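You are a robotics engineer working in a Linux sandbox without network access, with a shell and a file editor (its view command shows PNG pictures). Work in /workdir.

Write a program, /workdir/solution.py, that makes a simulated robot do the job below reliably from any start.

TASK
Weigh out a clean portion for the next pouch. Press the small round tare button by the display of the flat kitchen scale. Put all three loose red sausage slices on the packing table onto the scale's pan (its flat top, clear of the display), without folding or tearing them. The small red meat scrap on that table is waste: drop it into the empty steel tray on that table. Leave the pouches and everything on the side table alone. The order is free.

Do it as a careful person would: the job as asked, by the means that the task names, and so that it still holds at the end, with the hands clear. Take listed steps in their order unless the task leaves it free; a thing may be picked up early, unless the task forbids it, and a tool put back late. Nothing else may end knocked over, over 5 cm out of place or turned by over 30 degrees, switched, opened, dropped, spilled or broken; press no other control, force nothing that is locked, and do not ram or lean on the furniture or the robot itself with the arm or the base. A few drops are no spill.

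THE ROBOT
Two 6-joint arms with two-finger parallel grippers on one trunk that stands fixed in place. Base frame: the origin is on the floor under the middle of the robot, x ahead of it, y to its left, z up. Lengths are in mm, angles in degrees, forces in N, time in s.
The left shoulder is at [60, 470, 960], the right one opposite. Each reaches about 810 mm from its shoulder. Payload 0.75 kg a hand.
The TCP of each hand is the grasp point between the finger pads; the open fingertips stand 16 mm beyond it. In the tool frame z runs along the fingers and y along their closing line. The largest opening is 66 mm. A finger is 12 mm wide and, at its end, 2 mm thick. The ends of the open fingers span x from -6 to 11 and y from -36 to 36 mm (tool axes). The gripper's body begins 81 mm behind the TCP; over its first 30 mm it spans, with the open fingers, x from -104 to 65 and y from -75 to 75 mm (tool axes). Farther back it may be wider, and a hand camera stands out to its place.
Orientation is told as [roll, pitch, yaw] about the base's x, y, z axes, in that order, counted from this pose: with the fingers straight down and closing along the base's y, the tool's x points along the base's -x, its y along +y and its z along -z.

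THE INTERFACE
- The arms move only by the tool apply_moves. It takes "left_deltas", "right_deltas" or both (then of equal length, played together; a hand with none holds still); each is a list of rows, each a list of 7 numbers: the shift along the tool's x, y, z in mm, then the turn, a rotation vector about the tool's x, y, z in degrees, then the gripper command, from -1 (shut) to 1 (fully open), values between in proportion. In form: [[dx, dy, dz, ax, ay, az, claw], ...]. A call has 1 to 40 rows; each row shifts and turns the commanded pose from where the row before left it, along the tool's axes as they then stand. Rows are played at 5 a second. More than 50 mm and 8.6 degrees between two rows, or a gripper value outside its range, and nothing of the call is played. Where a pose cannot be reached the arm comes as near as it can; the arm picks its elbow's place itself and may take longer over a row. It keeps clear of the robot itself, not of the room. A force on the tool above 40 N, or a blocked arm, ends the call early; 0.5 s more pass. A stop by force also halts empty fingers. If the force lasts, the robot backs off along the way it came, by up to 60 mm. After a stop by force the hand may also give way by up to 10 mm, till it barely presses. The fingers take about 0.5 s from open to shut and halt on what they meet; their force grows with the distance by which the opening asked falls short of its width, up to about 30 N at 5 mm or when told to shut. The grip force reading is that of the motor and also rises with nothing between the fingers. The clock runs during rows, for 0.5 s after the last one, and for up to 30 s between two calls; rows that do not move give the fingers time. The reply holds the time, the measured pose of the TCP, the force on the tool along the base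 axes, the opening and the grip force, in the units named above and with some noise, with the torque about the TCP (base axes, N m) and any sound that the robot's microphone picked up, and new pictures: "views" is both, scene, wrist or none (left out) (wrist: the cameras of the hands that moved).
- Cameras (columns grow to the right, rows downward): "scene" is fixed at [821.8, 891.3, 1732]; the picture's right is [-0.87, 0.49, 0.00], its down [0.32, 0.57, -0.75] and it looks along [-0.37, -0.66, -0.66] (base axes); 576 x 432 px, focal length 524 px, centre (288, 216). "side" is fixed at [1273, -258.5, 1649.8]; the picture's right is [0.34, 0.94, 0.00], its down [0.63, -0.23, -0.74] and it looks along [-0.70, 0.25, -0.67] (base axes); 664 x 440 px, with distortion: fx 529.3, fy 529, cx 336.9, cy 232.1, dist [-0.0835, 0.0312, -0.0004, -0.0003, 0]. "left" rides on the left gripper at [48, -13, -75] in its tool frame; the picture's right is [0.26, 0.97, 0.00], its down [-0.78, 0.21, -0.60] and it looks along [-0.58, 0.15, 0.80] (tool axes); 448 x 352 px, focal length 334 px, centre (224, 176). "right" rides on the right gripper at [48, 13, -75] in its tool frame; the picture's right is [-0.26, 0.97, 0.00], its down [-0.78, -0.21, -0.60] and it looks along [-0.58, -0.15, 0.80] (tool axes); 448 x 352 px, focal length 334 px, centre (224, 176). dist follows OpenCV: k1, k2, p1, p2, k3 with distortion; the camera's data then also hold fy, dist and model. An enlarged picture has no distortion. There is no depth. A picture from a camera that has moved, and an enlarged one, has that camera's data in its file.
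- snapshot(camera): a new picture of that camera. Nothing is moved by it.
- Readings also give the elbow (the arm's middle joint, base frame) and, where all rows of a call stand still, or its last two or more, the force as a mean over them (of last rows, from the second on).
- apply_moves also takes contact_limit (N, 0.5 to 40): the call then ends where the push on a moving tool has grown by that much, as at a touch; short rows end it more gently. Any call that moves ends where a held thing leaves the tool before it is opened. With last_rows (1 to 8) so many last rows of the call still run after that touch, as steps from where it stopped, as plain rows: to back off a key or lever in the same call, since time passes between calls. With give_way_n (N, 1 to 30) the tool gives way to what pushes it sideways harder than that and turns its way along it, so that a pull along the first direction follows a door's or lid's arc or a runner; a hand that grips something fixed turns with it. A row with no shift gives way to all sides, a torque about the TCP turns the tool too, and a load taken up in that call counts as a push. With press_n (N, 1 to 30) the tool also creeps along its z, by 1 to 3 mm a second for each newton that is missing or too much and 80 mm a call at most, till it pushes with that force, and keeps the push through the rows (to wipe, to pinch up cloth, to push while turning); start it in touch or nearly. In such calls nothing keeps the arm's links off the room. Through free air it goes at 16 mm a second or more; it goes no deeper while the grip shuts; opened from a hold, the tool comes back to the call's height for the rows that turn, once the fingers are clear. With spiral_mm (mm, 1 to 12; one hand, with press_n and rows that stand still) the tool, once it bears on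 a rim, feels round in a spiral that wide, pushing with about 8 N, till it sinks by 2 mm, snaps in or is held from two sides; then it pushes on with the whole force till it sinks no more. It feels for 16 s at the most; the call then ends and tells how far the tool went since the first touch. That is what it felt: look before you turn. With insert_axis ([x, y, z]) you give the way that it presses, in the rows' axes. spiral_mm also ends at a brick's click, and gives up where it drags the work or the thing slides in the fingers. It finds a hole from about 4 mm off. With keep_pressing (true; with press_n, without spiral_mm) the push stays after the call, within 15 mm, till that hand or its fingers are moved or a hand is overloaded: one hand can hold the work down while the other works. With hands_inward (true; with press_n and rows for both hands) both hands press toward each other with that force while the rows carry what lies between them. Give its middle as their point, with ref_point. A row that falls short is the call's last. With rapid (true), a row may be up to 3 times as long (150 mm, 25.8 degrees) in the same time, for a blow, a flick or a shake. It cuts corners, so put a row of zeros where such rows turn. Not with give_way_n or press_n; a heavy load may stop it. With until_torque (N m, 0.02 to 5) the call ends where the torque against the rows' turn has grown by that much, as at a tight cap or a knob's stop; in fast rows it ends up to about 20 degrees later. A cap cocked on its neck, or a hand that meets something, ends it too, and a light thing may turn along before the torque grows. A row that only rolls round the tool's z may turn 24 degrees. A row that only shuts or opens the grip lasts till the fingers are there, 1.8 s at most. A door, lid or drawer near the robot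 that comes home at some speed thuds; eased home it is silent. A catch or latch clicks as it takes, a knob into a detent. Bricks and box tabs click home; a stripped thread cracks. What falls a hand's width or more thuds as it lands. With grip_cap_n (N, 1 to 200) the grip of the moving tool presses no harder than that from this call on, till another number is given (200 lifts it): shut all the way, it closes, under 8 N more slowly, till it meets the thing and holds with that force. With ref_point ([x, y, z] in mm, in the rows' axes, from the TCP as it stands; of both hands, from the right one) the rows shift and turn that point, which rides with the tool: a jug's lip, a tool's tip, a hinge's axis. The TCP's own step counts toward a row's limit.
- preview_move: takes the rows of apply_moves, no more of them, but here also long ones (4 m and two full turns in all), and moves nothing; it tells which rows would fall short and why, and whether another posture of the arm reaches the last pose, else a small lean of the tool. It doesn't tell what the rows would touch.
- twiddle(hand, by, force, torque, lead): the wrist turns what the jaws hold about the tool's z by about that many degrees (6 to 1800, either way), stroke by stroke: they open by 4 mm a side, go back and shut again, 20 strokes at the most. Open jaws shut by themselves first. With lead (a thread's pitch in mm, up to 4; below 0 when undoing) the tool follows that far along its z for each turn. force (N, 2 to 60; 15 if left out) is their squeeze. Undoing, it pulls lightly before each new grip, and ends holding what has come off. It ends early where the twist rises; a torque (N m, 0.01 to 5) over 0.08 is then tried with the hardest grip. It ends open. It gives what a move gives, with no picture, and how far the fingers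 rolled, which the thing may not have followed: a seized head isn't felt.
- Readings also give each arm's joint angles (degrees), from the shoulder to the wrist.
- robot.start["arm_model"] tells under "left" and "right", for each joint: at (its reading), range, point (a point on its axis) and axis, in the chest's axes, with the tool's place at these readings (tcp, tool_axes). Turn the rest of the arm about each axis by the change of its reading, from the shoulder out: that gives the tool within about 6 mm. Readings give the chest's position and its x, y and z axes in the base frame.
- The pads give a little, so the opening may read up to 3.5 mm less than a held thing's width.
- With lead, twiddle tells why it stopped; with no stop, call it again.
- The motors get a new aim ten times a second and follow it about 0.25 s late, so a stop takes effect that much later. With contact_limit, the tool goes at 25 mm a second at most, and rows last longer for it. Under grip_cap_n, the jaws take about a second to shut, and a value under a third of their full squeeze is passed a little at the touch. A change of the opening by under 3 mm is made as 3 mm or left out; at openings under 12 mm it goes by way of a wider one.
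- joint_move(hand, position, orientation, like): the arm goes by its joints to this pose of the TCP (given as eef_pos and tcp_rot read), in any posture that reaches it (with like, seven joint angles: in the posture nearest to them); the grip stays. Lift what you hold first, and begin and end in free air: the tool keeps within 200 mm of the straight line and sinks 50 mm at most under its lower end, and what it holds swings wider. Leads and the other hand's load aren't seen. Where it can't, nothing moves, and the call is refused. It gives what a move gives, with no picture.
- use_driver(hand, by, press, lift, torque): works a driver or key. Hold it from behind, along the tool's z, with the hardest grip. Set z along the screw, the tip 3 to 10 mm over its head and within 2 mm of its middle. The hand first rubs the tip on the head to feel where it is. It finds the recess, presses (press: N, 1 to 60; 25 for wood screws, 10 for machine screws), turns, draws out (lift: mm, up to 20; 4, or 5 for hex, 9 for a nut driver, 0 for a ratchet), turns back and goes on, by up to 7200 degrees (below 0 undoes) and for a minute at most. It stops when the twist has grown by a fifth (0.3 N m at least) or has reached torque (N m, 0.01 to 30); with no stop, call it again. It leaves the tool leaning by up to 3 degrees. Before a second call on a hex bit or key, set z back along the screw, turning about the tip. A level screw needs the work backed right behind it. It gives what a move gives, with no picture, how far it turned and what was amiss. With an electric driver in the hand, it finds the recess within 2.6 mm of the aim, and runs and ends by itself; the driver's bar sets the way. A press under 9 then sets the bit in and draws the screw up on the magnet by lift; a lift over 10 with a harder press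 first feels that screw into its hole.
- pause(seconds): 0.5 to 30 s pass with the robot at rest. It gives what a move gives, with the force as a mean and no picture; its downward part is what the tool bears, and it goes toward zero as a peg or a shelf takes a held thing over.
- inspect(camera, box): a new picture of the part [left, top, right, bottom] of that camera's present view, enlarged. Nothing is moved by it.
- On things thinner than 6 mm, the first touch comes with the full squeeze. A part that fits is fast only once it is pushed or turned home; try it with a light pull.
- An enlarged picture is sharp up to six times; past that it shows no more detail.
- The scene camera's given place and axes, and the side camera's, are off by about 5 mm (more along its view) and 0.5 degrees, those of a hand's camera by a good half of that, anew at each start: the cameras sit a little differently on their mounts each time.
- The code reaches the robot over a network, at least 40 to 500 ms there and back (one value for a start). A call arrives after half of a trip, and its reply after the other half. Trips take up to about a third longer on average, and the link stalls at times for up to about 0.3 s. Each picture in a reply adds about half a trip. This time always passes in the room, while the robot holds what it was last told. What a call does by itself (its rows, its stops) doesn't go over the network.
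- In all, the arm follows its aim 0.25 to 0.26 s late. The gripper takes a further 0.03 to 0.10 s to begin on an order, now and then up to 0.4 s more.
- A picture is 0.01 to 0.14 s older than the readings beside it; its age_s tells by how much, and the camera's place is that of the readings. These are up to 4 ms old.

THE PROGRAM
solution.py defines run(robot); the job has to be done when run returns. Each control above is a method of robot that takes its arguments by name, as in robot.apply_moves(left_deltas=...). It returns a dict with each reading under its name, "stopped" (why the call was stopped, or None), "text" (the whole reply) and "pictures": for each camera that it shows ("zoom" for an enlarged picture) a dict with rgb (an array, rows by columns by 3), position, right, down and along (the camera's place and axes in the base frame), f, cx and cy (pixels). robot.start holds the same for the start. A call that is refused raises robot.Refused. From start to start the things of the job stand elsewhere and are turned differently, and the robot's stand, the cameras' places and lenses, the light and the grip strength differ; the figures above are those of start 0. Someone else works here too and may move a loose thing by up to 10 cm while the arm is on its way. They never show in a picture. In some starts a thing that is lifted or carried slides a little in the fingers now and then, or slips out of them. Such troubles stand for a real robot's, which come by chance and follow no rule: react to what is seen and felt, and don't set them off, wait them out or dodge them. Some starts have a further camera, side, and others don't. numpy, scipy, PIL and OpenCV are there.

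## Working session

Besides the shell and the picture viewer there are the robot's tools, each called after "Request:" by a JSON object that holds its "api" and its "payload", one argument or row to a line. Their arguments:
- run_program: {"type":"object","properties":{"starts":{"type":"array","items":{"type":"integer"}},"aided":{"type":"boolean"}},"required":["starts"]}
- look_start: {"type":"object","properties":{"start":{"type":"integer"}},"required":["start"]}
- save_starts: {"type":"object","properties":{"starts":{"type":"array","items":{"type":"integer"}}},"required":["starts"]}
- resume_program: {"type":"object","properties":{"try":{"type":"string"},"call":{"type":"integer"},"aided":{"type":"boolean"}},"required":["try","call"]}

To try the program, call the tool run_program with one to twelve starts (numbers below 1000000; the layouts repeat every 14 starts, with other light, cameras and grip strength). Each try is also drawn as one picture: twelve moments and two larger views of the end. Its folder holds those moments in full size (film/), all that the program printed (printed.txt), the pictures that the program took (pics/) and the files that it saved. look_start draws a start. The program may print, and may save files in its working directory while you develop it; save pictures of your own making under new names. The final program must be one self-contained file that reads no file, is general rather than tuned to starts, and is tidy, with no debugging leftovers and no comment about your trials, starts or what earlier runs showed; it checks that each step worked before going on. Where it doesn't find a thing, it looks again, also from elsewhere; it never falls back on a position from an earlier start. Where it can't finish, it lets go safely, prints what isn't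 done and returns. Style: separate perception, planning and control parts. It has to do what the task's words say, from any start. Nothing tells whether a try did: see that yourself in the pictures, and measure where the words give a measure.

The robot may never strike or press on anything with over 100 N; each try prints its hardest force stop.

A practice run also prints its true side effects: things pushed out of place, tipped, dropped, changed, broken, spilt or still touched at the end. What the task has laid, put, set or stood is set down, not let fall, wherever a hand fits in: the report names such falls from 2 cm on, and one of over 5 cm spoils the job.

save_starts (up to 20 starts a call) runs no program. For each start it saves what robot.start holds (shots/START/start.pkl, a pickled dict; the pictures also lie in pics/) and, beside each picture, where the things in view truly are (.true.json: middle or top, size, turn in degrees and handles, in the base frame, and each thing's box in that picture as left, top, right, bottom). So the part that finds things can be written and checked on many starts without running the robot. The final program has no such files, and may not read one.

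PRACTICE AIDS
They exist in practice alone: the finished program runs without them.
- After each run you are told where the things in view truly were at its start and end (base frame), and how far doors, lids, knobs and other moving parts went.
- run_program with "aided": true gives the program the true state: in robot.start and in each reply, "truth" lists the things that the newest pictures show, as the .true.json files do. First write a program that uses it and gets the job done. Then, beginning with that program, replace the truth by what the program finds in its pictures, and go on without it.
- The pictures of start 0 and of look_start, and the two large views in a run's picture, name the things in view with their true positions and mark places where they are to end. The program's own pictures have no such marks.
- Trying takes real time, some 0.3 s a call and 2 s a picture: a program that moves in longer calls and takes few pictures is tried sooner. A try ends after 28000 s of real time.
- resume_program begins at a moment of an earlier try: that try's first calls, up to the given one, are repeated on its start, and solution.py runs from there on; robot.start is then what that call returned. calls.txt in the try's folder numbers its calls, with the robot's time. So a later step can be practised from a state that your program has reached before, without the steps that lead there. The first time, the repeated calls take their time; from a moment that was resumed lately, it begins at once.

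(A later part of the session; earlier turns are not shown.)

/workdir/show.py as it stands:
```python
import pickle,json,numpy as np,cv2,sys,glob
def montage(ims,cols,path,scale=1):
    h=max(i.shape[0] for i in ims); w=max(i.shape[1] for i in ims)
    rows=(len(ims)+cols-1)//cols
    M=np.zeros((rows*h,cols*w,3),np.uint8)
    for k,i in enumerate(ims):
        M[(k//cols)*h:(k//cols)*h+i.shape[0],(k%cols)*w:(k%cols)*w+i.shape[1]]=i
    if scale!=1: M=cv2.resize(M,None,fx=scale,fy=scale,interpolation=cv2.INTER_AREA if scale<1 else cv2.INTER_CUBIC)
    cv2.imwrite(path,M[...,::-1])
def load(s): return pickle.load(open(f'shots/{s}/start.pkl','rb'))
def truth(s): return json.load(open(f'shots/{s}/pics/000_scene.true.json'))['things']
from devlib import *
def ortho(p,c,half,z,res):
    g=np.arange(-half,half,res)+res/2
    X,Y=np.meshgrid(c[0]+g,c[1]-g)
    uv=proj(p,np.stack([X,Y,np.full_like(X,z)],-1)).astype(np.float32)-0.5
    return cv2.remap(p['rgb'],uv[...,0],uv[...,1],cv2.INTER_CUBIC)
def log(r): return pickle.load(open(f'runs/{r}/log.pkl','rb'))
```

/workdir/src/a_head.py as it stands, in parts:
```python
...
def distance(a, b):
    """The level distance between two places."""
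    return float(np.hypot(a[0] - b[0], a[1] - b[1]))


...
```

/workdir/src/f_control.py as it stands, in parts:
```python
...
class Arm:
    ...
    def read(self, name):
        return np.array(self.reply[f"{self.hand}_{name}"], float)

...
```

```bash
cd /workdir && cat src/c_fixtures.py src/d_track.py src/e_plan.py
```

```text
def scale_edges():
    """Points on the scale's outline, display and button, their normals and which of these they are."""
    body, display = rounded_box(SCALE_HALF, SCALE_CORNER, 5), rounded_box(DISPLAY_HALF, 0, 2.5)
    ring = directions(24)
    points = np.vstack([body[0], display[0] + DISPLAY_AT, BUTTON_RADIUS * ring + BUTTON_AT])
    part = np.repeat(["body", "display", "button"], [len(body[0]), len(display[0]), len(ring)])
    return points, np.vstack([body[1], display[1], ring]), part


def greenness(rgb):
    red, green, blue = cv2.split(cv2.GaussianBlur(rgb, (0, 0), 0.9))
    return (green - 0.7 * red - 0.3 * blue) / 170


def edge_profiles(view, scale, offsets):
    """For each edge point of the scale: its pixel, its normal there and the edge strength along that."""
    local, normals, part = scale_edges()
    above = np.where(part == "button", BUTTON_HEIGHT / 2, 0.0)
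    points = scale.place(local, above)
    pixels = view.project(points)
    tangent = view.project(scale.place(local + normals @ flat_turn(90), above)) - pixels
    across = tangent @ flat_turn(90) / np.linalg.norm(tangent, axis=1, keepdims=True)
    across *= np.sign(((view.project(scale.place(local + normals, above)) - pixels) * across).sum(axis=1))[:, None]
    line = pixels[:, None] + offsets[:, None] * across[:, None]

    def rise(image):
        return sample(image, line + 0.8 * across[:, None]) - sample(image, line - 0.8 * across[:, None])

    light, green = rise(log_brightness(view.rgb)), rise(greenness(view.rgb))
    strength = np.select([part[:, None] == "body", part[:, None] == "display"], [np.abs(light), -5 * green], light)
    return pixels, across, strength * view.shows(line).all(axis=1, keepdims=True)


def find_scale(view, z):
    """The scale's rough place from its pale green display, or None."""
    middle, half, step = np.array([np.mean(WORK_X), np.mean(WORK_Y), z]), np.ptp(WORK_Y) / 2, 1.5
    image, seen = view.from_above(middle, half, step)
    green = np.uint8(np.clip(128 + 1000 * greenness(image), 0, 255))
    green = (green.astype(float) - cv2.medianBlur(green, 45)) / 1000 * seen * (image.mean(axis=2) > 60)
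    part = scale_edges()[2]
    best, best_score = None, 0.0
    for threshold in (0.02, 0.035, 0.055):
        mask = cv2.morphologyEx(np.uint8(green > threshold), cv2.MORPH_CLOSE, np.ones((7, 7), np.uint8))
        mask = cv2.morphologyEx(mask, cv2.MORPH_OPEN, np.ones((5, 5), np.uint8))
        for contour in cv2.findContours(mask, cv2.RETR_EXTERNAL, cv2.CHAIN_APPROX_NONE)[0]:
            centre, size, angle = cv2.minAreaRect(contour)
            size, centre = np.array(size) * step, middle[:2] - half + np.array(centre) * step
            if not (42 < size.max() < 80 and 13 < size.min() < 38 and in_work_area(centre)):
                continue
            angle += 90 * (size[0] > size[1])
            reach = 4 / view.pixel_size(at_height(centre, z))
            for guess in angle + np.add.outer([0, 180], np.arange(-12, 13, 3)).ravel():
                scale = Frame(at_height(centre - flat_turn(guess) @ DISPLAY_AT, z), guess)
                strength = edge_profiles(view, scale, np.linspace(-reach, reach, 9))[2]
                found = np.tanh(strength.max(axis=1) / 0.15)
                score = np.mean([found[part == name].mean() for name in ("body", "display", "button")])
                if score > best_score:
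                    best, best_score = scale, score
    return best, best_score


def fit_scale(views, scale, change=None):
    """Fits the scale's edges in hand views; gives its place and what is left of the tool's turn error."""
    local, _, part = scale_edges()
    above = np.where(part == "button", BUTTON_HEIGHT / 2, 0.0)
    start, spread = np.r_[scale.origin, scale.angle, 0, 0, 0], np.array([30, 30, 8, 10, 3, 3, 2.5])
    state = start if change is None else np.r_[start[:4], change]
    for reach in (10, 6, 4, 3, 2.5):
        offsets, matches = np.arange(-reach, reach + 0.1, 0.25), []
        for view in views:
            pixels, across, strength = edge_profiles(view.corrected(state[4:]), Frame(state[:3], state[3]), offsets)
            strength = strength * np.exp(-0.5 * (offsets / reach) ** 2)
            clear = strength.max(axis=1) > 0.025
            matches.append((view, clear, across, pixels + across * offsets[strength.argmax(axis=1), None]))

        def misses(guess):
            points = Frame(guess[:3], guess[3]).place(local, above)
            return np.concatenate([((view.corrected(guess[4:]).project(points) - edge) * across).sum(axis=1)[clear]
                                   for view, clear, across, edge in matches])

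        state = least_squares(lambda guess: np.r_[misses(guess), (guess - start) / spread], state,
                              loss="cauchy", f_scale=max(0.7, reach / 5)).x
    if np.sum(np.abs(misses(state)) < 1.5) < 50 * len(views):
        raise Trouble("the scale's edges are not clear")
    return Frame(state[:3], state[3]), state[4:]


def line_strengths(brightness, seen):
    """How clearly an edge runs along the columns, and along the rows, at each pixel."""
    along_x = np.abs(cv2.Sobel(brightness, cv2.CV_32F, 1, 0, scale=1 / 8))
    along_y = np.abs(cv2.Sobel(brightness, cv2.CV_32F, 0, 1, scale=1 / 8))
    seen = cv2.erode(np.uint8(seen), np.ones((5, 5), np.uint8))
    return (np.tanh(np.maximum(along_x - 1.5 * along_y, 0) / 0.04) * seen,
            np.tanh(np.maximum(along_y - 1.5 * along_x, 0) / 0.04) * seen)


def find_tray(view, z, scale):
    """The tray, told by the outer and inner edges of its lip; gives its place and a score up to 1."""
    middle, half, step = np.array([np.mean(WORK_X), np.mean(WORK_Y), z]), np.ptp(WORK_Y) / 2 + 60, 3.0
    image, seen = view.from_above(middle, half, step)
    brightness, size = log_brightness(image, 0.6), seen.shape
    pivot = ((size[1] - 1) / 2, (size[0] - 1) / 2)
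    grid = (np.dstack(np.meshgrid(np.arange(size[1]), np.arange(size[0]))) - pivot) * step
    best, best_score = None, 0.0
    for angle in np.arange(0, 180, 3.0):
        warp = cv2.getRotationMatrix2D(pivot, angle, 1.0)
        edges = line_strengths(cv2.warpAffine(brightness, warp, size[::-1]),
                               cv2.warpAffine(np.uint8(seen), warp, size[::-1], flags=cv2.INTER_NEAREST))
        sides = []
        for axis in (0, 1):
            run = int(2 * (TRAY_HALF[1 - axis] - 25) / step) | 1
            lines = cv2.blur(cv2.dilate(edges[axis], np.ones((3, 1) if axis else (1, 3), np.uint8)),
                             (run, 1) if axis else (1, run))
            for sign in (-1, 1):
                outer, inner = (np.roll(lines, sign * round((TRAY_HALF[axis] - inset) / step), 1 - axis)
                                for inset in (0, TRAY_LIP))
                sides.append((outer + inner) / 2)
        places = middle[:2] + grid @ flat_turn(angle).T
        score = (np.mean(sides, axis=0) + np.min(sides, axis=0)) / 2
        score *= (places[..., 0] > WORK_X[0] + TRAY_HALF[1]) & (places[..., 1] > WORK_Y[0] + TRAY_HALF[1])
        if scale is not None:
            score *= np.linalg.norm(places - scale.origin[:2], axis=-1) > SCALE_HALF[1] + TRAY_HALF[1]
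        index = np.unravel_index(score.argmax(), size)
        if score[index] > best_score:
            best, best_score = Frame(at_height(places[index], z), angle), float(score[index])
    return best, best_score


def find_rims(view, near):
    """The table's near and right rim beside a place, each as the outline of a wall behind its bright crest."""
    half, step, rims = 180.0, 1.5, []
    image, seen = view.from_above(near, half, step)
    brightness, size = log_brightness(image), seen.shape
    offsets = step * np.arange(size[0]) - half
    for square in (0, 90):
        best, best_score = None, 0.55
        for angle in square + np.arange(-8.0, 9.0):
            warp = cv2.getRotationMatrix2D((half / step, half / step), angle, 1.0)
            shown = cv2.erode(cv2.warpAffine(np.uint8(seen), warp, size), np.ones((1, 7), np.uint8))
            crest = cv2.morphologyEx(cv2.warpAffine(brightness, warp, size), cv2.MORPH_TOPHAT, np.ones((1, 7), np.uint8))
            score = (np.tanh(np.maximum(crest - 0.04, 0) / 0.12) * shown).sum(axis=0)
            score *= (offsets < 5) * (offsets > -110) / np.maximum(shown.sum(axis=0), 170 / step)
            if score.max() > best_score:
                best_score = score.max()
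                crest_at = offsets[np.flatnonzero(score > 0.85 * best_score)[-1]]
                best = Frame(near, angle).place([[crest_at + x, y] for x in (-40, 2) for y in (-400, 400)])
        if best is not None:
            rims.append(best[:, :2])
    return rims


def fit_tilt(sightings, error):
    """The error of the tool's turn reading that makes a thing stand still over several hand views."""
    pixels = [patch.view.project(at_height(patch.centre, patch.z)) for patch in sightings]

    def drift(change):
        places = np.array([patch.view.corrected(change).on_plane(pixel, patch.z)
                           for patch, pixel in zip(sightings, pixels)])
        return (places - places.mean(axis=0)).ravel()

    change = least_squares(lambda change: np.r_[drift(change) / 0.5, change / 2.5], np.zeros(3)).x
    if np.abs(drift(change)).max() > 4 or np.linalg.norm(error + change) > 12:
        raise Trouble("the thing did not lie still")
    return change


def shift_between(known, seen):
    """How far a partly hidden outline lies from where the whole of it was; None if they do not match."""
    normals = directions(48)
    reach = seen.outline @ normals.T
    usable = seen.own[reach.argmax(axis=0)]
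    if usable.sum() < 14:
        return None
    normals, growth = normals[usable], (reach.max(axis=0) - (known.hull @ normals.T).max(axis=0))[usable]
    shift = np.linalg.solve(normals.T @ normals + 0.2 * np.eye(2), normals.T @ growth)
    return shift if np.abs(normals @ shift - growth).mean() < 3 else None


def held_slope(view, length):
    """The slope of the far half of a slice between the fingertips (up is positive); None if there is none."""
    grip = view.tcp + view.tool @ TIP + UP * SLICE_THICKNESS / 2
    ahead = np.cross(view.tool[:, 1], UP)
    grip_pixel = view.project(grip)
    for pixels in red_outlines(view, grip[2]):
        if cv2.pointPolygonTest(np.float32(pixels), grip_pixel.tolist(), True) > -8:
            slopes = np.arange(-70.0, 41.0, 2.0)
            along, up = np.cos(np.radians(slopes))[:, None], np.sin(np.radians(slopes))[:, None]
            ends = view.project(grip + (along * ahead + up * UP) * length / 2 + (along * UP - up * ahead) * 2)
            forward = view.project(grip + ahead) - grip_pixel
            return float(slopes[np.abs(ends @ forward - (pixels @ forward).max()).argmin()])
    return None


# ------------------------------------------------------------------------------------------------
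# Planning
# ------------------------------------------------------------------------------------------------

@dataclass
class Grasp:
    yaw: float      # the heading in which the hand's camera looks; the fingers close across it
    lean: float     # how far the fingers point that way instead of straight down
    opening: float  # on the way down

    @property
    def tool(self):
        return tool_axes(self.yaw, self.lean)


def tool_axes(yaw, lean):
    return turn(UP * yaw) @ np.diag([-1.0, 1.0, -1.0]) @ turn([0, -lean, 0])


def nearer_hand(*places):
    return min(SHOULDER, key=lambda hand: max(distance(SHOULDER[hand], place) for place in places))


def bearing(hand, place):
    return heading(np.asarray(place)[:2] - SHOULDER[hand][:2])


def outward_yaw(hand, place, axis):
    """Of the two ways along an axis, the one that points away from the shoulder."""
    return bearing(hand, place) + wrap(axis - bearing(hand, place), 180)


def within_reach(hand, tip, tool):
    """Whether the arm takes this pose with its elbow bent and its wrist short of its stop."""
    wrist = tip + tool @ (WRIST - TIP) - SHOULDER[hand]
    span = np.linalg.norm(wrist)
    if span > EASY_REACH:
        return False
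    level = at_height(wrist, 0.0) / np.hypot(*wrist[:2])
    pitch = np.arcsin(wrist[2] / span) - np.arccos(span / 2 / ARM_LINK)
    forearm = np.cos(pitch) * level + np.sin(pitch) * UP
    return forearm @ tool[:, 2] > np.cos(np.radians(115))


def least_lean(hand, tip_for, yaw, lowest=0.0):
    """The smallest lean with which the fingertips reach tip_for(tool)."""
    for lean in np.arange(lowest, 41.0, 2.5):
        tool = tool_axes(yaw, lean)
        if within_reach(hand, tip_for(tool), tool):
            return float(lean)
    raise Trouble("out of reach")


def sight_line(hand, tool, place, height):
    """Where the fingertips stand, at a height above a place, when the camera sees it between them."""
    back = tool @ (CAMERA[hand] - TIP)
    return place + back * height / back[2]


def plan_look(hand, place, height, yaw=None, lowest_lean=-12.5):
    """Fingertip place and tool axes for a view of a place, as much from above as the arm allows."""
    yaw = bearing(hand, place) if yaw is None else yaw
    tool = tool_axes(yaw, least_lean(hand, lambda tool: sight_line(hand, tool, place, height + 30), yaw, lowest_lean))
    return sight_line(hand, tool, place, height), tool


def hand_points(grasp):
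    """Points on the fingers and the gripper's body, counted from the surface that the fingertips touch."""
    points = [BODY]
    for side in (-1, 1):
        corners = finger_corners(side, grasp.opening)
        points += [corners[:-4] + part * (corners[4:] - corners[:-4]) for part in np.arange(0, 1, 0.1)]
    points = (np.vstack(points) - TIP) @ grasp.tool.T
    return points - UP * points[:, 2].min()


def clearance(points, obstacles):
    """The least gap between points (heights above the table) and obstacles (outline, height)."""
    gaps = [gap_to(outline, points[points[:, 2] < height + 3]) for outline, height in obstacles]
    return min([np.inf] + [gap.min() for gap in gaps if len(gap)])


def plan_grasp(hand, patch, floor, obstacles, needed_lean, failed):
    """The grasp that keeps fingers and view clearest of the obstacles, unlike those that failed."""
    place = at_height(patch.centre, floor)
    obstacles = [(outline, height) for outline, height in obstacles if gap_to(outline, [place])[0] < 130]
    square = outward_yaw(hand, place, patch.angle)
    skews, skew_cost = (np.arange(-90, 90, 7.5), 0.05) if patch.is_scrap else ((0, -12, 12), 0.5)
    best, best_score = None, -np.inf
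    for skew in skews:
        yaw = outward_yaw(hand, place, square + skew)
        width = np.ptp(patch.hull @ flat_turn(yaw)[:, 1])
        for lean in np.arange(needed_lean if needed_lean > 0 else -20.0, 36.0, 5.0):
            tool = tool_axes(yaw, lean)
            if not all(within_reach(hand, sight_line(hand, tool, place, height), tool) for height in (0, LOOK_HEIGHT)):
                continue
            sight = np.vstack([sight_line(hand, tool, at_height(patch.hull[::3], 0.0), h) for h in (14, 28, 40)])
            view_room = clearance(sight, [wall for wall in obstacles if wall[1] > SCALE_HEIGHT])
            for spare in (16, 9):
                grasp = Grasp(yaw, lean, min(width + spare, FULL_OPENING))
                room = clearance(hand_points(grasp) + at_height(place, 0.0), obstacles)
                score = (min(room, 14) + min(view_room, 4) + 0.4 * spare - skew_cost * abs(skew) - 0.15 * abs(lean)
                         - 0.02 * abs(yaw - bearing(hand, place))
                         - 15 * sum(abs(wrap(yaw - old.yaw)) < 20 and abs(lean - old.lean) < 8 for old in failed))
                if score > best_score:
                    best, best_score = grasp, score
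    if best is None:
        raise Trouble("out of reach")
    return best


def plan_slot(scale, length, width, placed):
    """Place and axis for one more slice: side by side, filling the pan from one edge with room for the fingers."""
    ellipse = directions(24) * [length / 2, width / 2]
    others = [scale.local(patch.hull) for patch in placed]
    us, vs = np.meshgrid(np.arange(-48.0, 49.0, 4.0), np.arange(-60.0, 61.0, 1.0))
    middles = np.c_[us.ravel(), vs.ravel()]
    best, best_score = None, -np.inf
    for angle in (0, -20, 20, -45, 45, 90):
        outlines = middles[:, None] + ellipse @ flat_turn(angle).T
        margin = (np.array(PAN_HALF) - np.abs(outlines)).min(axis=(1, 2))
        room = np.full(len(middles), np.inf)
        for other in others:
            room = np.minimum(room, gap_to(other, outlines + PAN_AT).min(axis=1) - 3)
        score = (np.minimum(np.minimum(margin, room), 11) + 3 * np.minimum(margin - 5, 0)
                 - 0.05 * middles[:, 1] - 0.1 * np.abs(middles[:, 0]) - 0.08 * abs(angle))
        if score.max() > best_score:
            best, best_score = (middles[score.argmax()] + PAN_AT, angle), score.max()
    return scale.place(best[0]), scale.angle + best[1]


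def support_height(patch, scale):
    """How high above the table a slice's middle lies: on the scale, leaning on its edge or off it."""
    body = scale.place(rounded_box(SCALE_HALF, SCALE_CORNER, 40)[0])
    outside, overlap = gap_to(body, [patch.centre])[0], -gap_to(body, patch.hull).min()
    if outside < 0:
        return SCALE_HEIGHT
    if overlap < 4:
        return 0.0
    reach = outside + overlap
    return SCALE_HEIGHT * reach / (reach + outside)


def drop_point(hand, tray):
    """A place well inside the tray, on the side toward the shoulder."""
    spare = np.array(TRAY_HALF) - 85
    return tray.place(np.clip(tray.local(SHOULDER[hand]) / 8, -spare, spare))
```

```bash
cd /workdir && cat src/f_control.py src/g_job.py
```

```text
# ------------------------------------------------------------------------------------------------
# Control
# ------------------------------------------------------------------------------------------------

class Arm:
    """One soft arm. Every move is the difference between the wanted pose and the one that is read."""

    def __init__(self, robot, hand):
        self.robot, self.hand, self.reply = robot, hand, robot.start
        self.opening = FULL_OPENING
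        self.error = np.zeros(3)  # from the tool's turn as read to its true turn
        self.table = TABLE_Z      # where this arm's readings put the table top
        self.mount_shifts = []
        self.sinking_forces = []  # upward force readings while sinking through free air
        self.overshoot = 0.0      # how far the command lies below what the fingertips touch
        self.home = self.tip, self.tool
        self.view()

    def read(self, name):
        return np.array(self.reply[f"{self.hand}_{name}"], float)

    @property
    def tool_as_read(self):
        return Rotation.from_euler("xyz", self.read("tcp_rot"), degrees=True).as_matrix() @ tool_axes(0, 0)

    @property
    def tool(self):
        return turn(self.error) @ self.tool_as_read

    @property
    def tip(self):
        """The middle of the fingertips, at the height of their lower corner."""
        return self.read("eef_pos") + tip_offset(self.tool)

    @property
    def push(self):
        """The upward force beyond what the joints' friction shows when sinking freely."""
        return self.read("contact_force")[2] - np.median(self.sinking_forces[-5:] or [8.0])

    def view(self):
        """The hand's picture that came with the last reply, else a new one."""
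        reply = self.reply
        if self.hand not in reply["pictures"]:
            reply = self.robot.snapshot(camera=self.hand)
            self.reply = {**self.reply, **reply}
        view = HandView(reply["pictures"][self.hand], self.read("eef_pos"), self.tool_as_read,
                        float(self.read("gripper_width")))
        if view.opening > FULL_OPENING - 2 and len(self.mount_shifts) < 5:
            shift = find_mount_shift(view)
            self.mount_shifts += [] if shift is None else [shift]
        return view.mounted(np.median(self.mount_shifts or [np.zeros(3)], axis=0)).corrected(self.error)

    def play(self, shift, rotation, speed=30.0, rest=0, **options):
        """Shifts the TCP (base axes) and turns the tool (tool axes) along a straight path."""
        count = int(np.ceil(max(np.linalg.norm(shift) / speed, np.linalg.norm(rotation) / 6, 1)))
        claw = float(np.clip(2 * self.opening / FULL_OPENING - 1, -1, 1))
        rows = [[*(shift / count) @ self.tool_as_read @ turn(rotation * i / count), *rotation / count, claw]
                for i in range(count)] + [[0, 0, 0, 0, 0, 0, claw]] * rest
        self.reply = self.robot.apply_moves(**{f"{self.hand}_deltas": np.array(rows, float).tolist()}, **options)
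        if self.reply.get("stopped"):
            raise Trouble(f"the move was stopped: {self.reply['stopped']}")
        if any("out of reach" in key for key in self.reply):
            raise Trouble("out of reach")

    def move(self, tip, tool, speed=30.0, **options):
        self.overshoot = 0.0
        self.play(tip - tip_offset(tool) - self.read("eef_pos"), turn_between(self.tool, tool), speed, **options)

    def settle(self, tip, tool, tolerance=1.5):
        """Repeats a move until the joints' slack is taken up."""
        for _ in range(4):
            if distance(self.tip, tip) < tolerance and np.linalg.norm(turn_between(self.tool, tool)) < 1.5:
                return
            self.move(at_height(tip, min(tip[2], self.tip[2] - 0.5)), tool)

    def grip(self, opening, **options):
        self.opening = opening
        self.play(np.zeros(3), np.zeros(3), rest=1, **options)

    def shoulder_up(self, angle, drop=0.0):
        """Turns the command about the shoulder alone, which takes up that joint's slack without moving."""
        arm = self.read("eef_pos") - SHOULDER[self.hand]
        axis = np.cross(arm, UP) / np.hypot(*arm[:2])
        self.play(turn(axis * angle) @ arm - arm - UP * drop, axis * angle @ self.tool_as_read)

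    def ease(self):
        """Takes the load off what the fingertips touch, so that the fingers can move."""
        self.shoulder_up(1.2, -self.overshoot)
        self.overshoot = 0.0

    def rise(self, z, speed=30.0):
        """Straight up to a height; the arm lags, so the rest is made up for."""
        place, tool = self.tip, self.tool
        for _ in range(4):
            if self.tip[2] > z - 3:
                return
            self.move(at_height(place, z + self.overshoot), tool, speed)

    def travel(self, tip, tool, **options):
        """Goes to a pose in free air, over the things on the table, and arrives sinking."""
        if self.tip[2] < self.table + 90:
            self.rise(self.table + 120)
        self.opening = FULL_OPENING
        if np.linalg.norm(turn_between(self.tool, tool)) > 100:
            self.move(at_height(self.tip, max(self.tip[2], self.table + 140)), tool_axes(bearing(self.hand, self.tip), 5))
        self.move(tip + UP * 30, tool)
        if self.tip[2] < tip[2] + 20:
            self.move(tip + UP * 30, tool)
        self.sinking_forces = []
        self.move(tip, tool, **options)

    def sink(self, place, tool, drop):
        """One step down over a place. True if the fingertips bear on something."""
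        before = self.tip
        aside = (place[:2] - before[:2]) * (self.overshoot < 2.5)
        overshoot = self.overshoot
        self.move(at_height(before[:2] + aside, before[2] - drop), tool if overshoot < 2.5 else self.tool, speed=8.0)
        short = drop - (before[2] - self.tip[2])
        if short < 0.3 * drop and (self.push < 3.5 or len(self.sinking_forces) < 2):
            self.sinking_forces.append(self.read("contact_force")[2])
        self.overshoot = max(0.0, overshoot + short) if self.push > 2 else 0.0
        return self.push > 4.5 and self.overshoot > 1.0 or self.push > 15

    def descend(self, place, tool, expected=None):
        """Lowers the fingertips to a place, in short steps near an expected surface. True on a touch."""
        careful = -np.inf if expected is None else expected + 5
        for _ in range(40):
            left = self.tip[2] - place[2]
            if left < 1:
                return False
            if self.sink(place, tool, min(left, np.clip(self.tip[2] - careful, 2.0, 8.0))):
                return True
        raise Trouble("the arm does not come down")

    def carry(self, tip, tool):
        """Moves at a steady low height, in short legs that each make up for the arm's sag."""
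        start, start_tool = self.tip, self.tool
        rotation = turn_between(start_tool, tool)
        legs = int(np.ceil(max(distance(start, tip) / 22, np.linalg.norm(rotation) / 12, 1)))
        for part in np.arange(1, legs + 1) / legs:
            self.move(at_height(start + part * (tip - start), tip[2]), start_tool @ turn(rotation * part), speed=12.0)


def tip_offset(tool):
    return tool @ TIP - UP * TIP_HALF_WIDTH * abs(tool[2, 0])


# ------------------------------------------------------------------------------------------------
# The job
# ------------------------------------------------------------------------------------------------

class Job:
    def __init__(self, robot):
        self.robot = robot
        self.arms = {hand: Arm(robot, hand) for hand in SHOULDER}
        self.cameras = [name for name in robot.start["pictures"] if name not in SHOULDER]
        self.scale = self.tray = None
        self.hints = []         # where loose slices were seen last
        self.failed = []        # grasps at the present thing that met an obstacle
        self.regrips = 0        # how often the present slice did not come up level
        self.scrap_was_lifted = False

    def attempt(self, what, step, tries):
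        """Runs a step until it says it is done; after trouble the hands let go and it starts afresh."""
        for _ in range(tries):
            try:
                if step():
                    return True
            except (Trouble, self.robot.Refused) as trouble:
                print(f"{what}: {trouble}")
                for arm in self.arms.values():
                    self.let_go(arm)
        return False

    def let_go(self, arm):
        """Sets down whatever the hand may hold and raises it."""
        for _ in range(2):
            try:
                if arm.tip[2] < arm.table + 90:
                    arm.rise(arm.table + 110)
                return
            except (Trouble, self.robot.Refused):
                pass

    def rest(self, arm):
        if distance(arm.tip, arm.home[0]) > 40 or arm.tip[2] < arm.table + 120:
            arm.travel(*arm.home)
        return True

    # --- Looking ---

    def fixed_views(self):
        for camera in self.cameras:
            yield View(self.robot.snapshot(camera=camera)["pictures"][camera])

    def look(self, arm, place, height, **options):
        arm.travel(*plan_look(arm.hand, place, height, **options), views="wrist")
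        return arm.view()

    def search(self, near):
        """Views of the table, one at a time: the fixed cameras, then the hands, beginning near a place."""
        yield from self.fixed_views()
        places = [np.array([x, y, TABLE_Z]) for x in (380.0, 580.0) for y in np.arange(-350.0, 500.0, 165.0)]
        for height in (220, 170):
            for place in sorted(places, key=lambda place: distance(place, near) + place[0]):
                arm = self.arms[nearer_hand(place)]
                for other in self.arms.values():
                    if other is not arm and distance(other.tip, place) < 300:
                        self.rest(other)
                yield self.look(arm, place, height)

    def locate_scale(self):
        """Finds the scale and measures it in a view from above, which is returned with the arm."""
        z = TABLE_Z + SCALE_HEIGHT
        if self.scale is None:
            for view in self.search(near=(0, 0)):
                scale, score = find_scale(view, z)
                if score > 0.5:
                    self.scale = scale
                    break
            else:
                raise Trouble("no scale is to be seen")
        for _ in range(3):
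            guess, self.scale = self.scale, None
            arm = self.arms[nearer_hand(guess.origin)]
            yaw = outward_yaw(arm.hand, guess.origin, guess.angle)
            view = self.look(arm, guess.origin - 40 * turn(UP * yaw)[:, 0], 185, yaw=yaw, lowest_lean=0.0)
            scale, score = find_scale(view, arm.table + SCALE_HEIGHT)
            scale = scale if score > 0.45 else guess
            if distance(scale.origin, guess.origin) < 40:
                self.scale, change = fit_scale([view], scale)
                arm.error = arm.error + change
                return arm, view.corrected(change)
            self.scale = scale
        raise Trouble("the scale does not stay in view")

    def locate_tray(self, views):
        """Takes the tray's place from the clearest of some views; keeps the old one if none is clear."""
        best_score = 0.6
        for count, view in enumerate(views, 1):
            tray, score = find_tray(view, TABLE_Z + TRAY_HEIGHT, self.scale)
            if score > best_score:
                self.tray, best_score = tray, score
            if best_score > 0.93 or best_score > 0.6 and count >= len(self.cameras):
                break
        if self.tray is None:
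            raise Trouble("no tray is to be seen")

    # --- Tare ---

    def tare(self):
        arm, _ = self.locate_scale()
        scale, button = self.scale, self.scale.place(BUTTON_AT, BUTTON_HEIGHT)
        yaw = bearing(arm.hand, button)
        tool = tool_axes(yaw, least_lean(arm.hand, lambda tool: button + UP * 10, yaw, lowest=10.0))
        aim, views = (np.array(BUTTON_AT) + DISPLAY_AT) / 2, []
        for height in (130, 65):
            go = arm.move if views else arm.travel
            go(sight_line(arm.hand, tool, scale.place(aim), height), tool, views="wrist")
            views.append(arm.view())
            found, score = find_scale(views[-1], scale.origin[2])
            if score > 0.45 and distance(found.origin, scale.origin) > 40:
                self.scale = found
                raise Trouble("the scale has been moved")
            scale, change = fit_scale(views, found if len(views) == 1 and score > 0.45 else scale,
                                      None if len(views) == 1 else change)
        arm.error = arm.error + change
        button = scale.place(BUTTON_AT, BUTTON_HEIGHT)
        over = button + at_height(turn(UP * yaw)[:2, 0] * (TIP_HALF_WIDTH - 1), 0.0)
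        arm.opening = 0.0
        arm.move(over + UP * 35, tool)
        arm.settle(over + UP * 30, tool)
        clicked = self.press(arm, over, tool)
        arm.rise(button[2] + 60)
        if not clicked:
            raise Trouble("the button gave no click")
        return True

    @staticmethod
    def press(arm, button, tool):
        """Presses in short steps until the button has clicked and is fully down."""
        arm.descend(button + UP * 6, tool)
        clicked, enough = "click" in str(arm.reply.get("heard")), 27.0
        for _ in range(24):
            if arm.push > enough or arm.tip[2] < button[2] - 10:
                break
            try:
                arm.sink(button, tool, 2.0)
            except Trouble:
                enough = -np.inf
            if not clicked and "click" in str(arm.reply.get("heard")):
                clicked, enough = True, min(enough, max(10.0, 1.8 * arm.push))
        return clicked

    # --- Picking up ---

    def obstacles(self, arm, view, patch, floor):
        """What stands around a thing, as outlines with their heights above the surface under it."""
        walls = [(rim, RIM_HEIGHT) for rim in find_rims(view, at_height(patch.centre, arm.table + RIM_HEIGHT))]
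        if self.tray is not None:
            walls.append((self.tray.place(rounded_box(TRAY_HALF, 25, 50)[0]), TRAY_HEIGHT))
        if self.scale is not None:
            walls.append((self.scale.place(rounded_box(SCALE_HALF, SCALE_CORNER, 50)[0]), SCALE_HEIGHT))
        walls += [(other.hull, floor + SLICE_THICKNESS) for other in red_patches(view, patch.z)
                  if other.length > 35 and distance(other.centre, patch.centre) > 8]
        return [(outline, height - floor) for outline, height in walls
                if height - floor > 0 and not (floor and height == SCALE_HEIGHT)]

    def sight(self, arm, view, find, near, within):
        """The thing nearest to a place, outlined at the height where it lies, and that height."""
        patches = find(view, arm.table + SLICE_THICKNESS / 2)
        patch = min(patches, key=lambda patch: distance(patch.centre, near), default=None)
        if patch is None or distance(patch.centre, near) > within:
            raise Trouble("the thing is not where it was seen")
        floor = 0.0
        for _ in range(2 if self.scale is not None else 0):
            floor = support_height(patch.again(z=arm.table + max(floor, 9) + SLICE_THICKNESS / 2), self.scale)
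        return patch.again(z=arm.table + floor + (2.5 if patch.is_scrap else SLICE_THICKNESS / 2)), floor

    def line_up(self, arm, find, place, lean_for):
        """Looks at a thing from where its grasp begins; gives the thing, its height and that grasp."""
        view = self.look(arm, at_height(place, arm.table), LOOK_HEIGHT, lowest_lean=-12.5)
        patch, floor = self.sight(arm, view, find, place, 140)
        grasp = plan_grasp(arm.hand, patch, arm.table + floor, self.obstacles(arm, view, patch, floor),
                           lean_for(patch), self.failed)
        place = at_height(patch.centre, patch.z)
        arm.travel(sight_line(arm.hand, grasp.tool, place, LOOK_HEIGHT), grasp.tool, views="wrist")
        return *self.sight(arm, arm.view(), find, place, 45), grasp

    def straddle(self, arm, find, place, lean_for):
        """Brings the open fingertips down on both sides of a thing; gives the thing and the grasp."""
        patch, floor, grasp = self.line_up(arm, find, place, lean_for)
        sightings = [patch]
        for height in (MIDDLE_HEIGHT, NEAR_HEIGHT):
            arm.move(sight_line(arm.hand, grasp.tool, at_height(patch.centre, patch.z), height), grasp.tool,
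                     views="wrist")
            seen = self.sight(arm, arm.view(), find, patch.centre, 25 + floor)[0]
            patch = seen.again(z=patch.z)
            sightings.append(patch)
        change = fit_tilt(sightings, arm.error)
        arm.error = arm.error + change
        grasp.yaw += change[2] if patch.is_scrap else np.clip(wrap(patch.again(change).angle - sightings[0].angle, 180), -8, 8)
        patch, tool, surface = patch.again(change), grasp.tool, arm.table + floor

        arm.opening = grasp.opening
        arm.move(at_height(patch.centre, surface + NEAR_HEIGHT - 8), tool)
        arm.settle(at_height(patch.centre, surface + NEAR_HEIGHT - 10), tool, 3.0)
        if arm.descend(at_height(patch.centre, surface + CHECK_HEIGHT), tool):
            self.failed.append(grasp)
            raise Trouble("the hand met something on the way down")
        spot = patch.centre + self.last_check(arm, patch)
        arm.settle(at_height(spot, arm.tip[2]), tool, 2.5)
        leaning = 0 < floor < SCALE_HEIGHT
        touched = arm.descend(at_height(spot, surface - (4 if leaning else 12)), tool, expected=surface)
        if arm.tip[2] > surface + 9:
            self.failed.append(grasp)
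            raise Trouble("the fingers stand on something")
        if touched:
            if not leaning:
                arm.table = arm.tip[2] - floor
            arm.ease()
        return patch, grasp

    @staticmethod
    def last_check(arm, patch):
        """From just above a thing: how far it lies from where it was measured."""
        shifts = [shift_between(patch, seen) for seen in red_patches(arm.view(), patch.z)
                  if distance(seen.centre, patch.centre) < patch.length / 2]
        shifts = [shift for shift in shifts if shift is not None and np.linalg.norm(shift) < 8]
        if not shifts:
            raise Trouble("the thing is not between the fingers")
        return min(shifts, key=np.linalg.norm)

    # --- Slices ---

    def on_pan(self, patch):
        lifted = patch.again(z=self.scale.origin[2] + SLICE_THICKNESS / 2)
        return self.scale.margin(lifted.hull, PAN_HALF, PAN_AT) > -1

    def loose_slices(self, view, z):
        loose = [patch for patch in find_slices(view, z) if not self.on_pan(patch)]
        if isinstance(view, HandView):
            self.hints += [patch.centre for patch in loose
                           if all(distance(patch.centre, hint) > 30 for hint in self.hints)]
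        return loose

    def weigh(self):
        """Checks the pan and lays one more slice on it; True once all of them lie there."""
        arm, view = self.locate_scale()
        on_scale = [patch for patch in red_patches(view, self.scale.origin[2] + SLICE_THICKNESS / 2)
                    if patch.length > 35 and self.scale.margin(patch.centre, SCALE_HALF) > -patch.length / 2]
        placed = [patch for patch in on_scale if self.on_pan(patch)]
        if len(placed) >= SLICE_COUNT:
            return True
        strays = [patch.centre for patch in on_scale if patch not in placed
                  and self.scale.margin(patch.centre, SCALE_HALF) > 0]
        place = min(strays or self.hints or self.find_loose_slices(), key=lambda place: self.scale.local(place)[1])
        self.hints = []

        def slot_for(patch):
            slot, axis = plan_slot(self.scale, patch.length, patch.width, placed)
            return slot, outward_yaw(arm.hand, slot, axis)

        def lean_for(patch):
            slot, yaw = slot_for(patch)
            return least_lean(arm.hand, lambda tool: slot + UP * 15, yaw)

        patch, grasp = self.straddle(arm, self.loose_slices, place, lean_for)
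        self.hints = [hint for hint in self.hints if distance(hint, patch.centre) > 30]
        slot, yaw = slot_for(patch)
        self.lay_on_pan(arm, patch, slot, tool_axes(yaw, grasp.lean))
        return False

    def find_loose_slices(self):
        for view in self.search(near=self.scale.origin):
            places = [patch.centre for patch in self.loose_slices(view, TABLE_Z + SLICE_THICKNESS / 2)
                      if self.scale.margin(patch.centre, PAN_HALF, PAN_AT) < 0]
            if places:
                return places
        raise Trouble("no more loose slices are to be seen")

    def lay_on_pan(self, arm, patch, slot, tool):
        """Pinches the slice between the fingertips, carries it low over the pan and sets it down."""
        pan, start = arm.table + SCALE_HEIGHT, arm.tip
        arm.grip(0.72 * patch.width)
        try:
            arm.shoulder_up(0.8)
            arm.rise(pan + 16, speed=8.0)
            slope = held_slope(arm.view(), patch.length)
            if slope is None or slope < -25 and self.regrips < 2:
                self.regrips += 1
                arm.descend(start + UP * 2, arm.tool, expected=start[2])
                raise Trouble("the slice did not come up level")
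            arm.shoulder_up(-1.5)
            arm.carry(at_height(slot, pan + 16), tool)
            arm.settle(at_height(slot, pan + 14), tool)
            if held_slope(arm.view(), patch.length) is None:
                raise Trouble("the slice slipped out on the way")
            if arm.descend(at_height(slot, pan + 3), tool, expected=pan):
                arm.ease()
        finally:
            arm.grip(patch.width + 7)
        self.failed, self.regrips = [], 0
        arm.shoulder_up(2.0)
        arm.rise(pan + 30, speed=10.0)

    # --- Scrap ---

    def discard(self):
        """Brings the scrap to the tray; True once it is seen in there."""
        if self.tray is None:
            self.locate_tray(self.search(near=(0, 0)))
        if self.scrap_was_lifted and self.tray_holds_scrap():
            return True
        for view in self.search(near=self.tray.origin):
            scraps = find_scraps(view, TABLE_Z + 2.5)
            if scraps:
                break
        else:
            raise Trouble("no scrap is to be seen")
        place = min(scraps, key=lambda patch: distance(patch.centre, self.tray.origin)).centre
        arm = self.arms[nearer_hand(place, self.tray.origin)]
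        self.straddle(arm, find_scraps, place, lambda patch: 0.0)
        self.drop_in_tray(arm)
        return False

    def drop_in_tray(self, arm):
        def check_hold():
            if arm.read("gripper_width") < 2.5:
                raise Trouble("the scrap is not in the fingers")

        try:
            arm.grip(0.0, grip_cap_n=9)
            arm.grip(0.0)
            check_hold()
            self.scrap_was_lifted = True
            arm.shoulder_up(0.8)
            arm.rise(arm.table + TRAY_HEIGHT + 25, speed=12.0)
            check_hold()
            self.locate_tray(self.fixed_views())
            spot = at_height(drop_point(arm.hand, self.tray), arm.table + TRAY_HEIGHT + 25)
            yaw = bearing(arm.hand, spot)
            tool = tool_axes(yaw, least_lean(arm.hand, lambda tool: spot, yaw))
            arm.carry(spot, tool)
            check_hold()
            arm.descend(at_height(spot, arm.table + 22), tool)
        finally:
            arm.grip(30.0, grip_cap_n=200)

    def tray_holds_scrap(self):
        arm = self.arms[nearer_hand(self.tray.origin)]
        for height in (230, 160):
            view = self.look(arm, at_height(self.tray.origin, arm.table), height)
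            tray, score = find_tray(view, arm.table + TRAY_HEIGHT, self.scale)
            if score > 0.6 or score > 0.35 and distance(tray.origin, self.tray.origin) < 40:
                self.tray = tray
            if any(self.tray.margin(patch.centre, TRAY_HALF) > 18 for patch in find_scraps(view, arm.table + 6)):
                return True
        return False


def run(robot):
    job = Job(robot)
    done = {"pressing the tare button": job.attempt("tare", job.tare, 5),
            "laying the slices on the pan": job.attempt("slices", job.weigh, 14)}
    job.attempt("rest", lambda: all(map(job.rest, job.arms.values())), 2)
    done["dropping the scrap into the tray"] = job.attempt("scrap", job.discard, 9)
    job.attempt("rest", lambda: all(map(job.rest, job.arms.values())), 2)
    left = [part for part, finished in done.items() if not finished]
    print("Not done: " + "; ".join(left) if left else "Done: tared, three slices on the pan, scrap in the tray.")
```

```bash
cd /workdir && cat devtail.py mk.sh dev.py
```

```text
# ---- development harness (not part of the final program) ----
import pickle, traceback, functools
_plain_run = run
def _out(*a):
    with open('out.txt', 'a') as f:
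        print(*a, file=f)
class _Proxy:
    def __init__(s, r):
        s._r, s.start, s.Refused, s.log = r, r.start, r.Refused, [('start', None, r.start)]
    def __getattr__(s, n):
        def f(**k):
            import sys
            fr, names = sys._getframe(1), []
            while fr and len(names) < 5:
                names.append(fr.f_code.co_name); fr = fr.f_back
            tag = '<'.join(x for x in names if x not in ('play', 'attempt', 'run', '_plain_run', 'w'))
            o = getattr(s._r, n)(**k); s.log.append((tag, k, o))
            h = 'left' if 'left_deltas' in k or k.get('camera') == 'left' else 'right'
            d = np.sum(k.get(h + '_deltas', [[0] * 7]), axis=0)[:6].round(1)
            ex = {a: b for a, b in o.items() if a not in s.start and a != 'truth' and 'mean' not in a and 'allow' not in a}
            tr = [(t['centre'], t.get('top_z'), [c[2] for c in t.get('corners', [])]) for t in o.get('truth', []) if t['name'] in ('loose sausage slice', 'sausage scrap') and o['pictures'] and distance(t['centre'], o[h + '_eef_pos']) < 45]
            _out(len(s.log) - 1, tag[:44], o.get('clock'), h[0], d, o.get(h + '_eef_pos'), o.get(h + '_tcp_rot'), 'F', o.get(h + '_contact_force'), 'w', o.get(h + '_gripper_width'), o.get(h + '_grip_force'), o.get('stopped') or '', ex or '', 'PIC' if o.get('pictures') else '', tr or '')
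            return o
        return f
def _fmt(x):
    if isinstance(x, (tuple, list)): return '(' + ' '.join(map(_fmt, x)) + ')'
    if isinstance(x, Patch): return f'Patch{x.centre.round(1)} {x.length:.1f}x{x.width:.1f} a{x.angle:.0f} z{x.z:.1f}'
    if isinstance(x, Frame): return f'Frame{x.origin.round(1)} {x.angle:.1f}'
    if isinstance(x, Grasp): return f'Grasp y{x.yaw:.0f} l{x.lean:.0f} o{x.opening:.0f}'
    if isinstance(x, (float, np.floating)): return f'{x:.2f}'
    return str(np.round(x, 1)) if isinstance(x, np.ndarray) else str(x)
def _trace(f, name):
    def w(*a, **k):
        r = f(*a, **k); _out('   #', name, _fmt(r)); return r
    return w
for _n in 'find_scale fit_scale find_tray fit_tilt shift_between held_slope plan_grasp plan_slot'.split():
    globals()[_n] = _trace(globals()[_n], _n)
Job.sight = _trace(Job.sight, 'sight')
def run(robot):
    np.set_printoptions(suppress=True, linewidth=200)
    p = _Proxy(robot)
    global print
    import builtins
    def print(*a, **k):
        builtins.print(*a, **k)
        if not k: _out('   !!', *a)
    try:
        _plain_run(p)
    except Exception:
        _out(traceback.format_exc()); builtins.print(traceback.format_exc()[-600:])
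    pickle.dump(p.log, open('log.pkl', 'wb'))
#!/bin/bash
cd /workdir; cat src/*.py > solution.py; [ "$1" = clean ] || cat devtail.py >> solution.py; python3 -c "import solution" && python3 -m pyflakes solution.py 2>/dev/null | head; wc -l solution.py
import sys,glob,os,types
from show import *
np.set_printoptions(suppress=True,precision=1,linewidth=200)
def build():
    src=''.join(open(f).read() for f in sorted(glob.glob('/workdir/src/*.py')))
    m=types.ModuleType('S'); sys.modules['S']=m; exec(compile(src,'S','exec'),m.__dict__); return m
S=build()
def hv(o,h): return S.HandView(o['pictures'][h],np.array(o[h+'_eef_pos']),rmat(o[h+'_tcp_rot']),o[h+'_gripper_width'])
R10=[f'010_start{s}' for s in (1,2,5,6,7,10,12,22)]
```

```bash
cd /workdir && ./mk.sh
```

```text
1288 solution.py
```

Request:
{"api": "run_program", "payload": {
  "starts": [0],
  "aided": true
}}

```text
start 0: the program ran to its end; ended at 1 s after 1 calls; force stops 0; side effects: none; picture: runs/011_start0/film.png
truly, at the start (base frame, mm): kitchen scale tare button middle [631.0, 285.0, 869.0], slid to -0.0 (shut 0.0, open 2.0); loose sausage slice middle [388.0, 190.0, 855.0]; kitchen scale pan top [527.0, 230.0, 868.0], turned 90.0 degrees; loose sausage slice middle [389.0, 270.0, 854.0]; loose sausage slice middle [360.0, 340.0, 853.0]; sausage scrap middle [492.0, -213.0, 852.0], turned -76.0 degrees; steel tray middle [586.0, -343.0, 870.0], turned 6.0 degrees; slice of the part-filled pouch middle [400.0, -111.0, 861.0]; slice of the part-filled pouch middle [407.0, -104.0, 854.0]; part-filled pouch middle [418.0, -68.0, 861.0]; slice of the part-filled pouch middle [426.0, -96.0, 862.0]; slice of the part-filled pouch middle [428.0, -78.0, 854.0]; slice of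 the part-filled pouch middle [445.0, -75.0, 862.0]; slice of the part-filled pouch middle [451.0, -55.0, 854.0]; slice of the part-filled pouch middle [462.0, -51.0, 861.0]; sealed sausage pack middle [595.0, 795.0, 894.0], turned 4.0 degrees
truly, at the end (base frame, mm): kitchen scale tare button middle [631.0, 285.0, 869.0], slid to -0.0 (shut 0.0, open 2.0); loose sausage slice middle [388.0, 190.0, 855.0]; kitchen scale pan top [527.0, 230.0, 868.0], turned 90.0 degrees; loose sausage slice middle [389.0, 270.0, 854.0]; loose sausage slice middle [360.0, 340.0, 853.0]; sausage scrap middle [492.0, -213.0, 852.0], turned -76.0 degrees; steel tray middle [586.0, -343.0, 870.0], turned 6.0 degrees; slice of the part-filled pouch middle [400.0, -111.0, 861.0]; slice of the part-filled pouch middle [407.0, -104.0, 854.0]; part-filled pouch middle [418.0, -68.0, 861.0]; slice of the part-filled pouch middle [426.0, -96.0, 862.0]; slice of the part-filled pouch middle [428.0, -78.0, 854.0]; slice of the part-filled pouch middle [445.0, -75.0, 862.0]; slice of the part-filled pouch middle [451.0, -55.0, 854.0]; slice of the part-filled pouch middle [462.0, -51.0, 861.0]; sealed sausage pack middle [595.0, 795.0, 894.0], turned 4.0 degrees
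truly, parts that move: kitchen scale tare button slides from 0 (shut) to 2 (open) mm: -0 at the start, -0 to -0 on the way, -0 at the end
camera)["pictures"][camera])
               ~~~~~~~~~~~~~~~~~~~^^^^^^^^^^^^^^^
  File "solution.py", line 1258, in f
    tr = [(t['centre'], t.get('top_z'), [c[2] for c in t.get('corners', [])]) for t in o.get('truth', []) if t['name'] in ('loose sausage slice', 'sausage scrap') and o['pictures'] and distance(t['centre'], o[h + '_eef_pos']) < 45]
                                                                                                                                                                                                               ~^^^^^^^^^^^^^^^^
KeyError: 'right_eef_pos'
```

```bash
cd /workdir && python3 - <<'E'
s=open('devtail.py').read()
s=s.replace("and o['pictures'] and distance(t['centre'], o[h + '_eef_pos']) < 45]","and o['pictures'] and h + '_eef_pos' in o and distance(t['centre'], o[h + '_eef_pos']) < 45]")
open('devtail.py','w').write(s)
E
./mk.sh
```

```text
1288 solution.py
```

Request:
{"api": "run_program", "payload": {
  "starts": [0],
  "aided": true
}}

```text
start 0: the program ran to its end; ended at 355 s after 247 calls; force stops 0; side effects: none; picture: runs/012_start0/film.png
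truly, at the start (base frame, mm): kitchen scale tare button middle [631.0, 285.0, 869.0], slid to -0.0 (shut 0.0, open 2.0); loose sausage slice middle [388.0, 190.0, 855.0]; kitchen scale pan top [527.0, 230.0, 868.0], turned 90.0 degrees; loose sausage slice middle [389.0, 270.0, 854.0]; loose sausage slice middle [360.0, 340.0, 853.0]; sausage scrap middle [492.0, -213.0, 852.0], turned -76.0 degrees; steel tray middle [586.0, -343.0, 870.0], turned 6.0 degrees; slice of the part-filled pouch middle [400.0, -111.0, 861.0]; slice of the part-filled pouch middle [407.0, -104.0, 854.0]; part-filled pouch middle [418.0, -68.0, 861.0]; slice of the part-filled pouch middle [426.0, -96.0, 862.0]; slice of the part-filled pouch middle [428.0, -78.0, 854.0]; slice of the part-filled pouch middle [445.0, -75.0, 862.0]; slice of the part-filled pouch middle [451.0, -55.0, 854.0]; slice of the part-filled pouch middle [462.0, -51.0, 861.0]; sealed sausage pack middle [595.0, 795.0, 894.0], turned 4.0 degrees
truly, at the end (base frame, mm): kitchen scale tare button middle [631.0, 285.0, 869.0], slid to -0.0 (shut 0.0, open 2.0); loose sausage slice middle [522.0, 189.0, 873.0]; kitchen scale pan top [527.0, 230.0, 868.0], turned 90.0 degrees; loose sausage slice middle [523.0, 238.0, 872.0]; loose sausage slice middle [360.0, 340.0, 853.0]; steel tray middle [586.0, -343.0, 870.0], turned 6.0 degrees; slice of the part-filled pouch middle [400.0, -111.0, 861.0]; slice of the part-filled pouch middle [407.0, -104.0, 854.0]; part-filled pouch middle [418.0, -68.0, 861.0]; slice of the part-filled pouch middle [426.0, -96.0, 862.0]; slice of the part-filled pouch middle [428.0, -78.0, 854.0]; slice of the part-filled pouch middle [445.0, -75.0, 862.0]; slice of the part-filled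 pouch middle [451.0, -55.0, 854.0]; slice of the part-filled pouch middle [462.0, -51.0, 861.0]; sealed sausage pack middle [595.0, 795.0, 894.0], turned 4.0 degrees; sealed sausage pack middle [598.0, 708.0, 865.0], turned -173.0 degrees
truly, parts that move: kitchen scale tare button slides from 0 (shut) to 2 (open) mm: -0 at the start, -0 to 2 on the way, -0 at the end
slices: the hand met something on the way down
slices: the thing is not where it was seen
slices: the thing is not where it was seen
slices: the thing is not where it was seen
slices: the thing is not where it was seen
slices: the thing is not where it was seen
slices: the thing is not where it was seen
slices: the thing is not where it was seen
slices: the thing is not where it was seen
slices: the thing is not where it was seen
slices: the thing is not where it was seen
slices: the thing is not where it was seen
Not done: laying the slices on the pan
```

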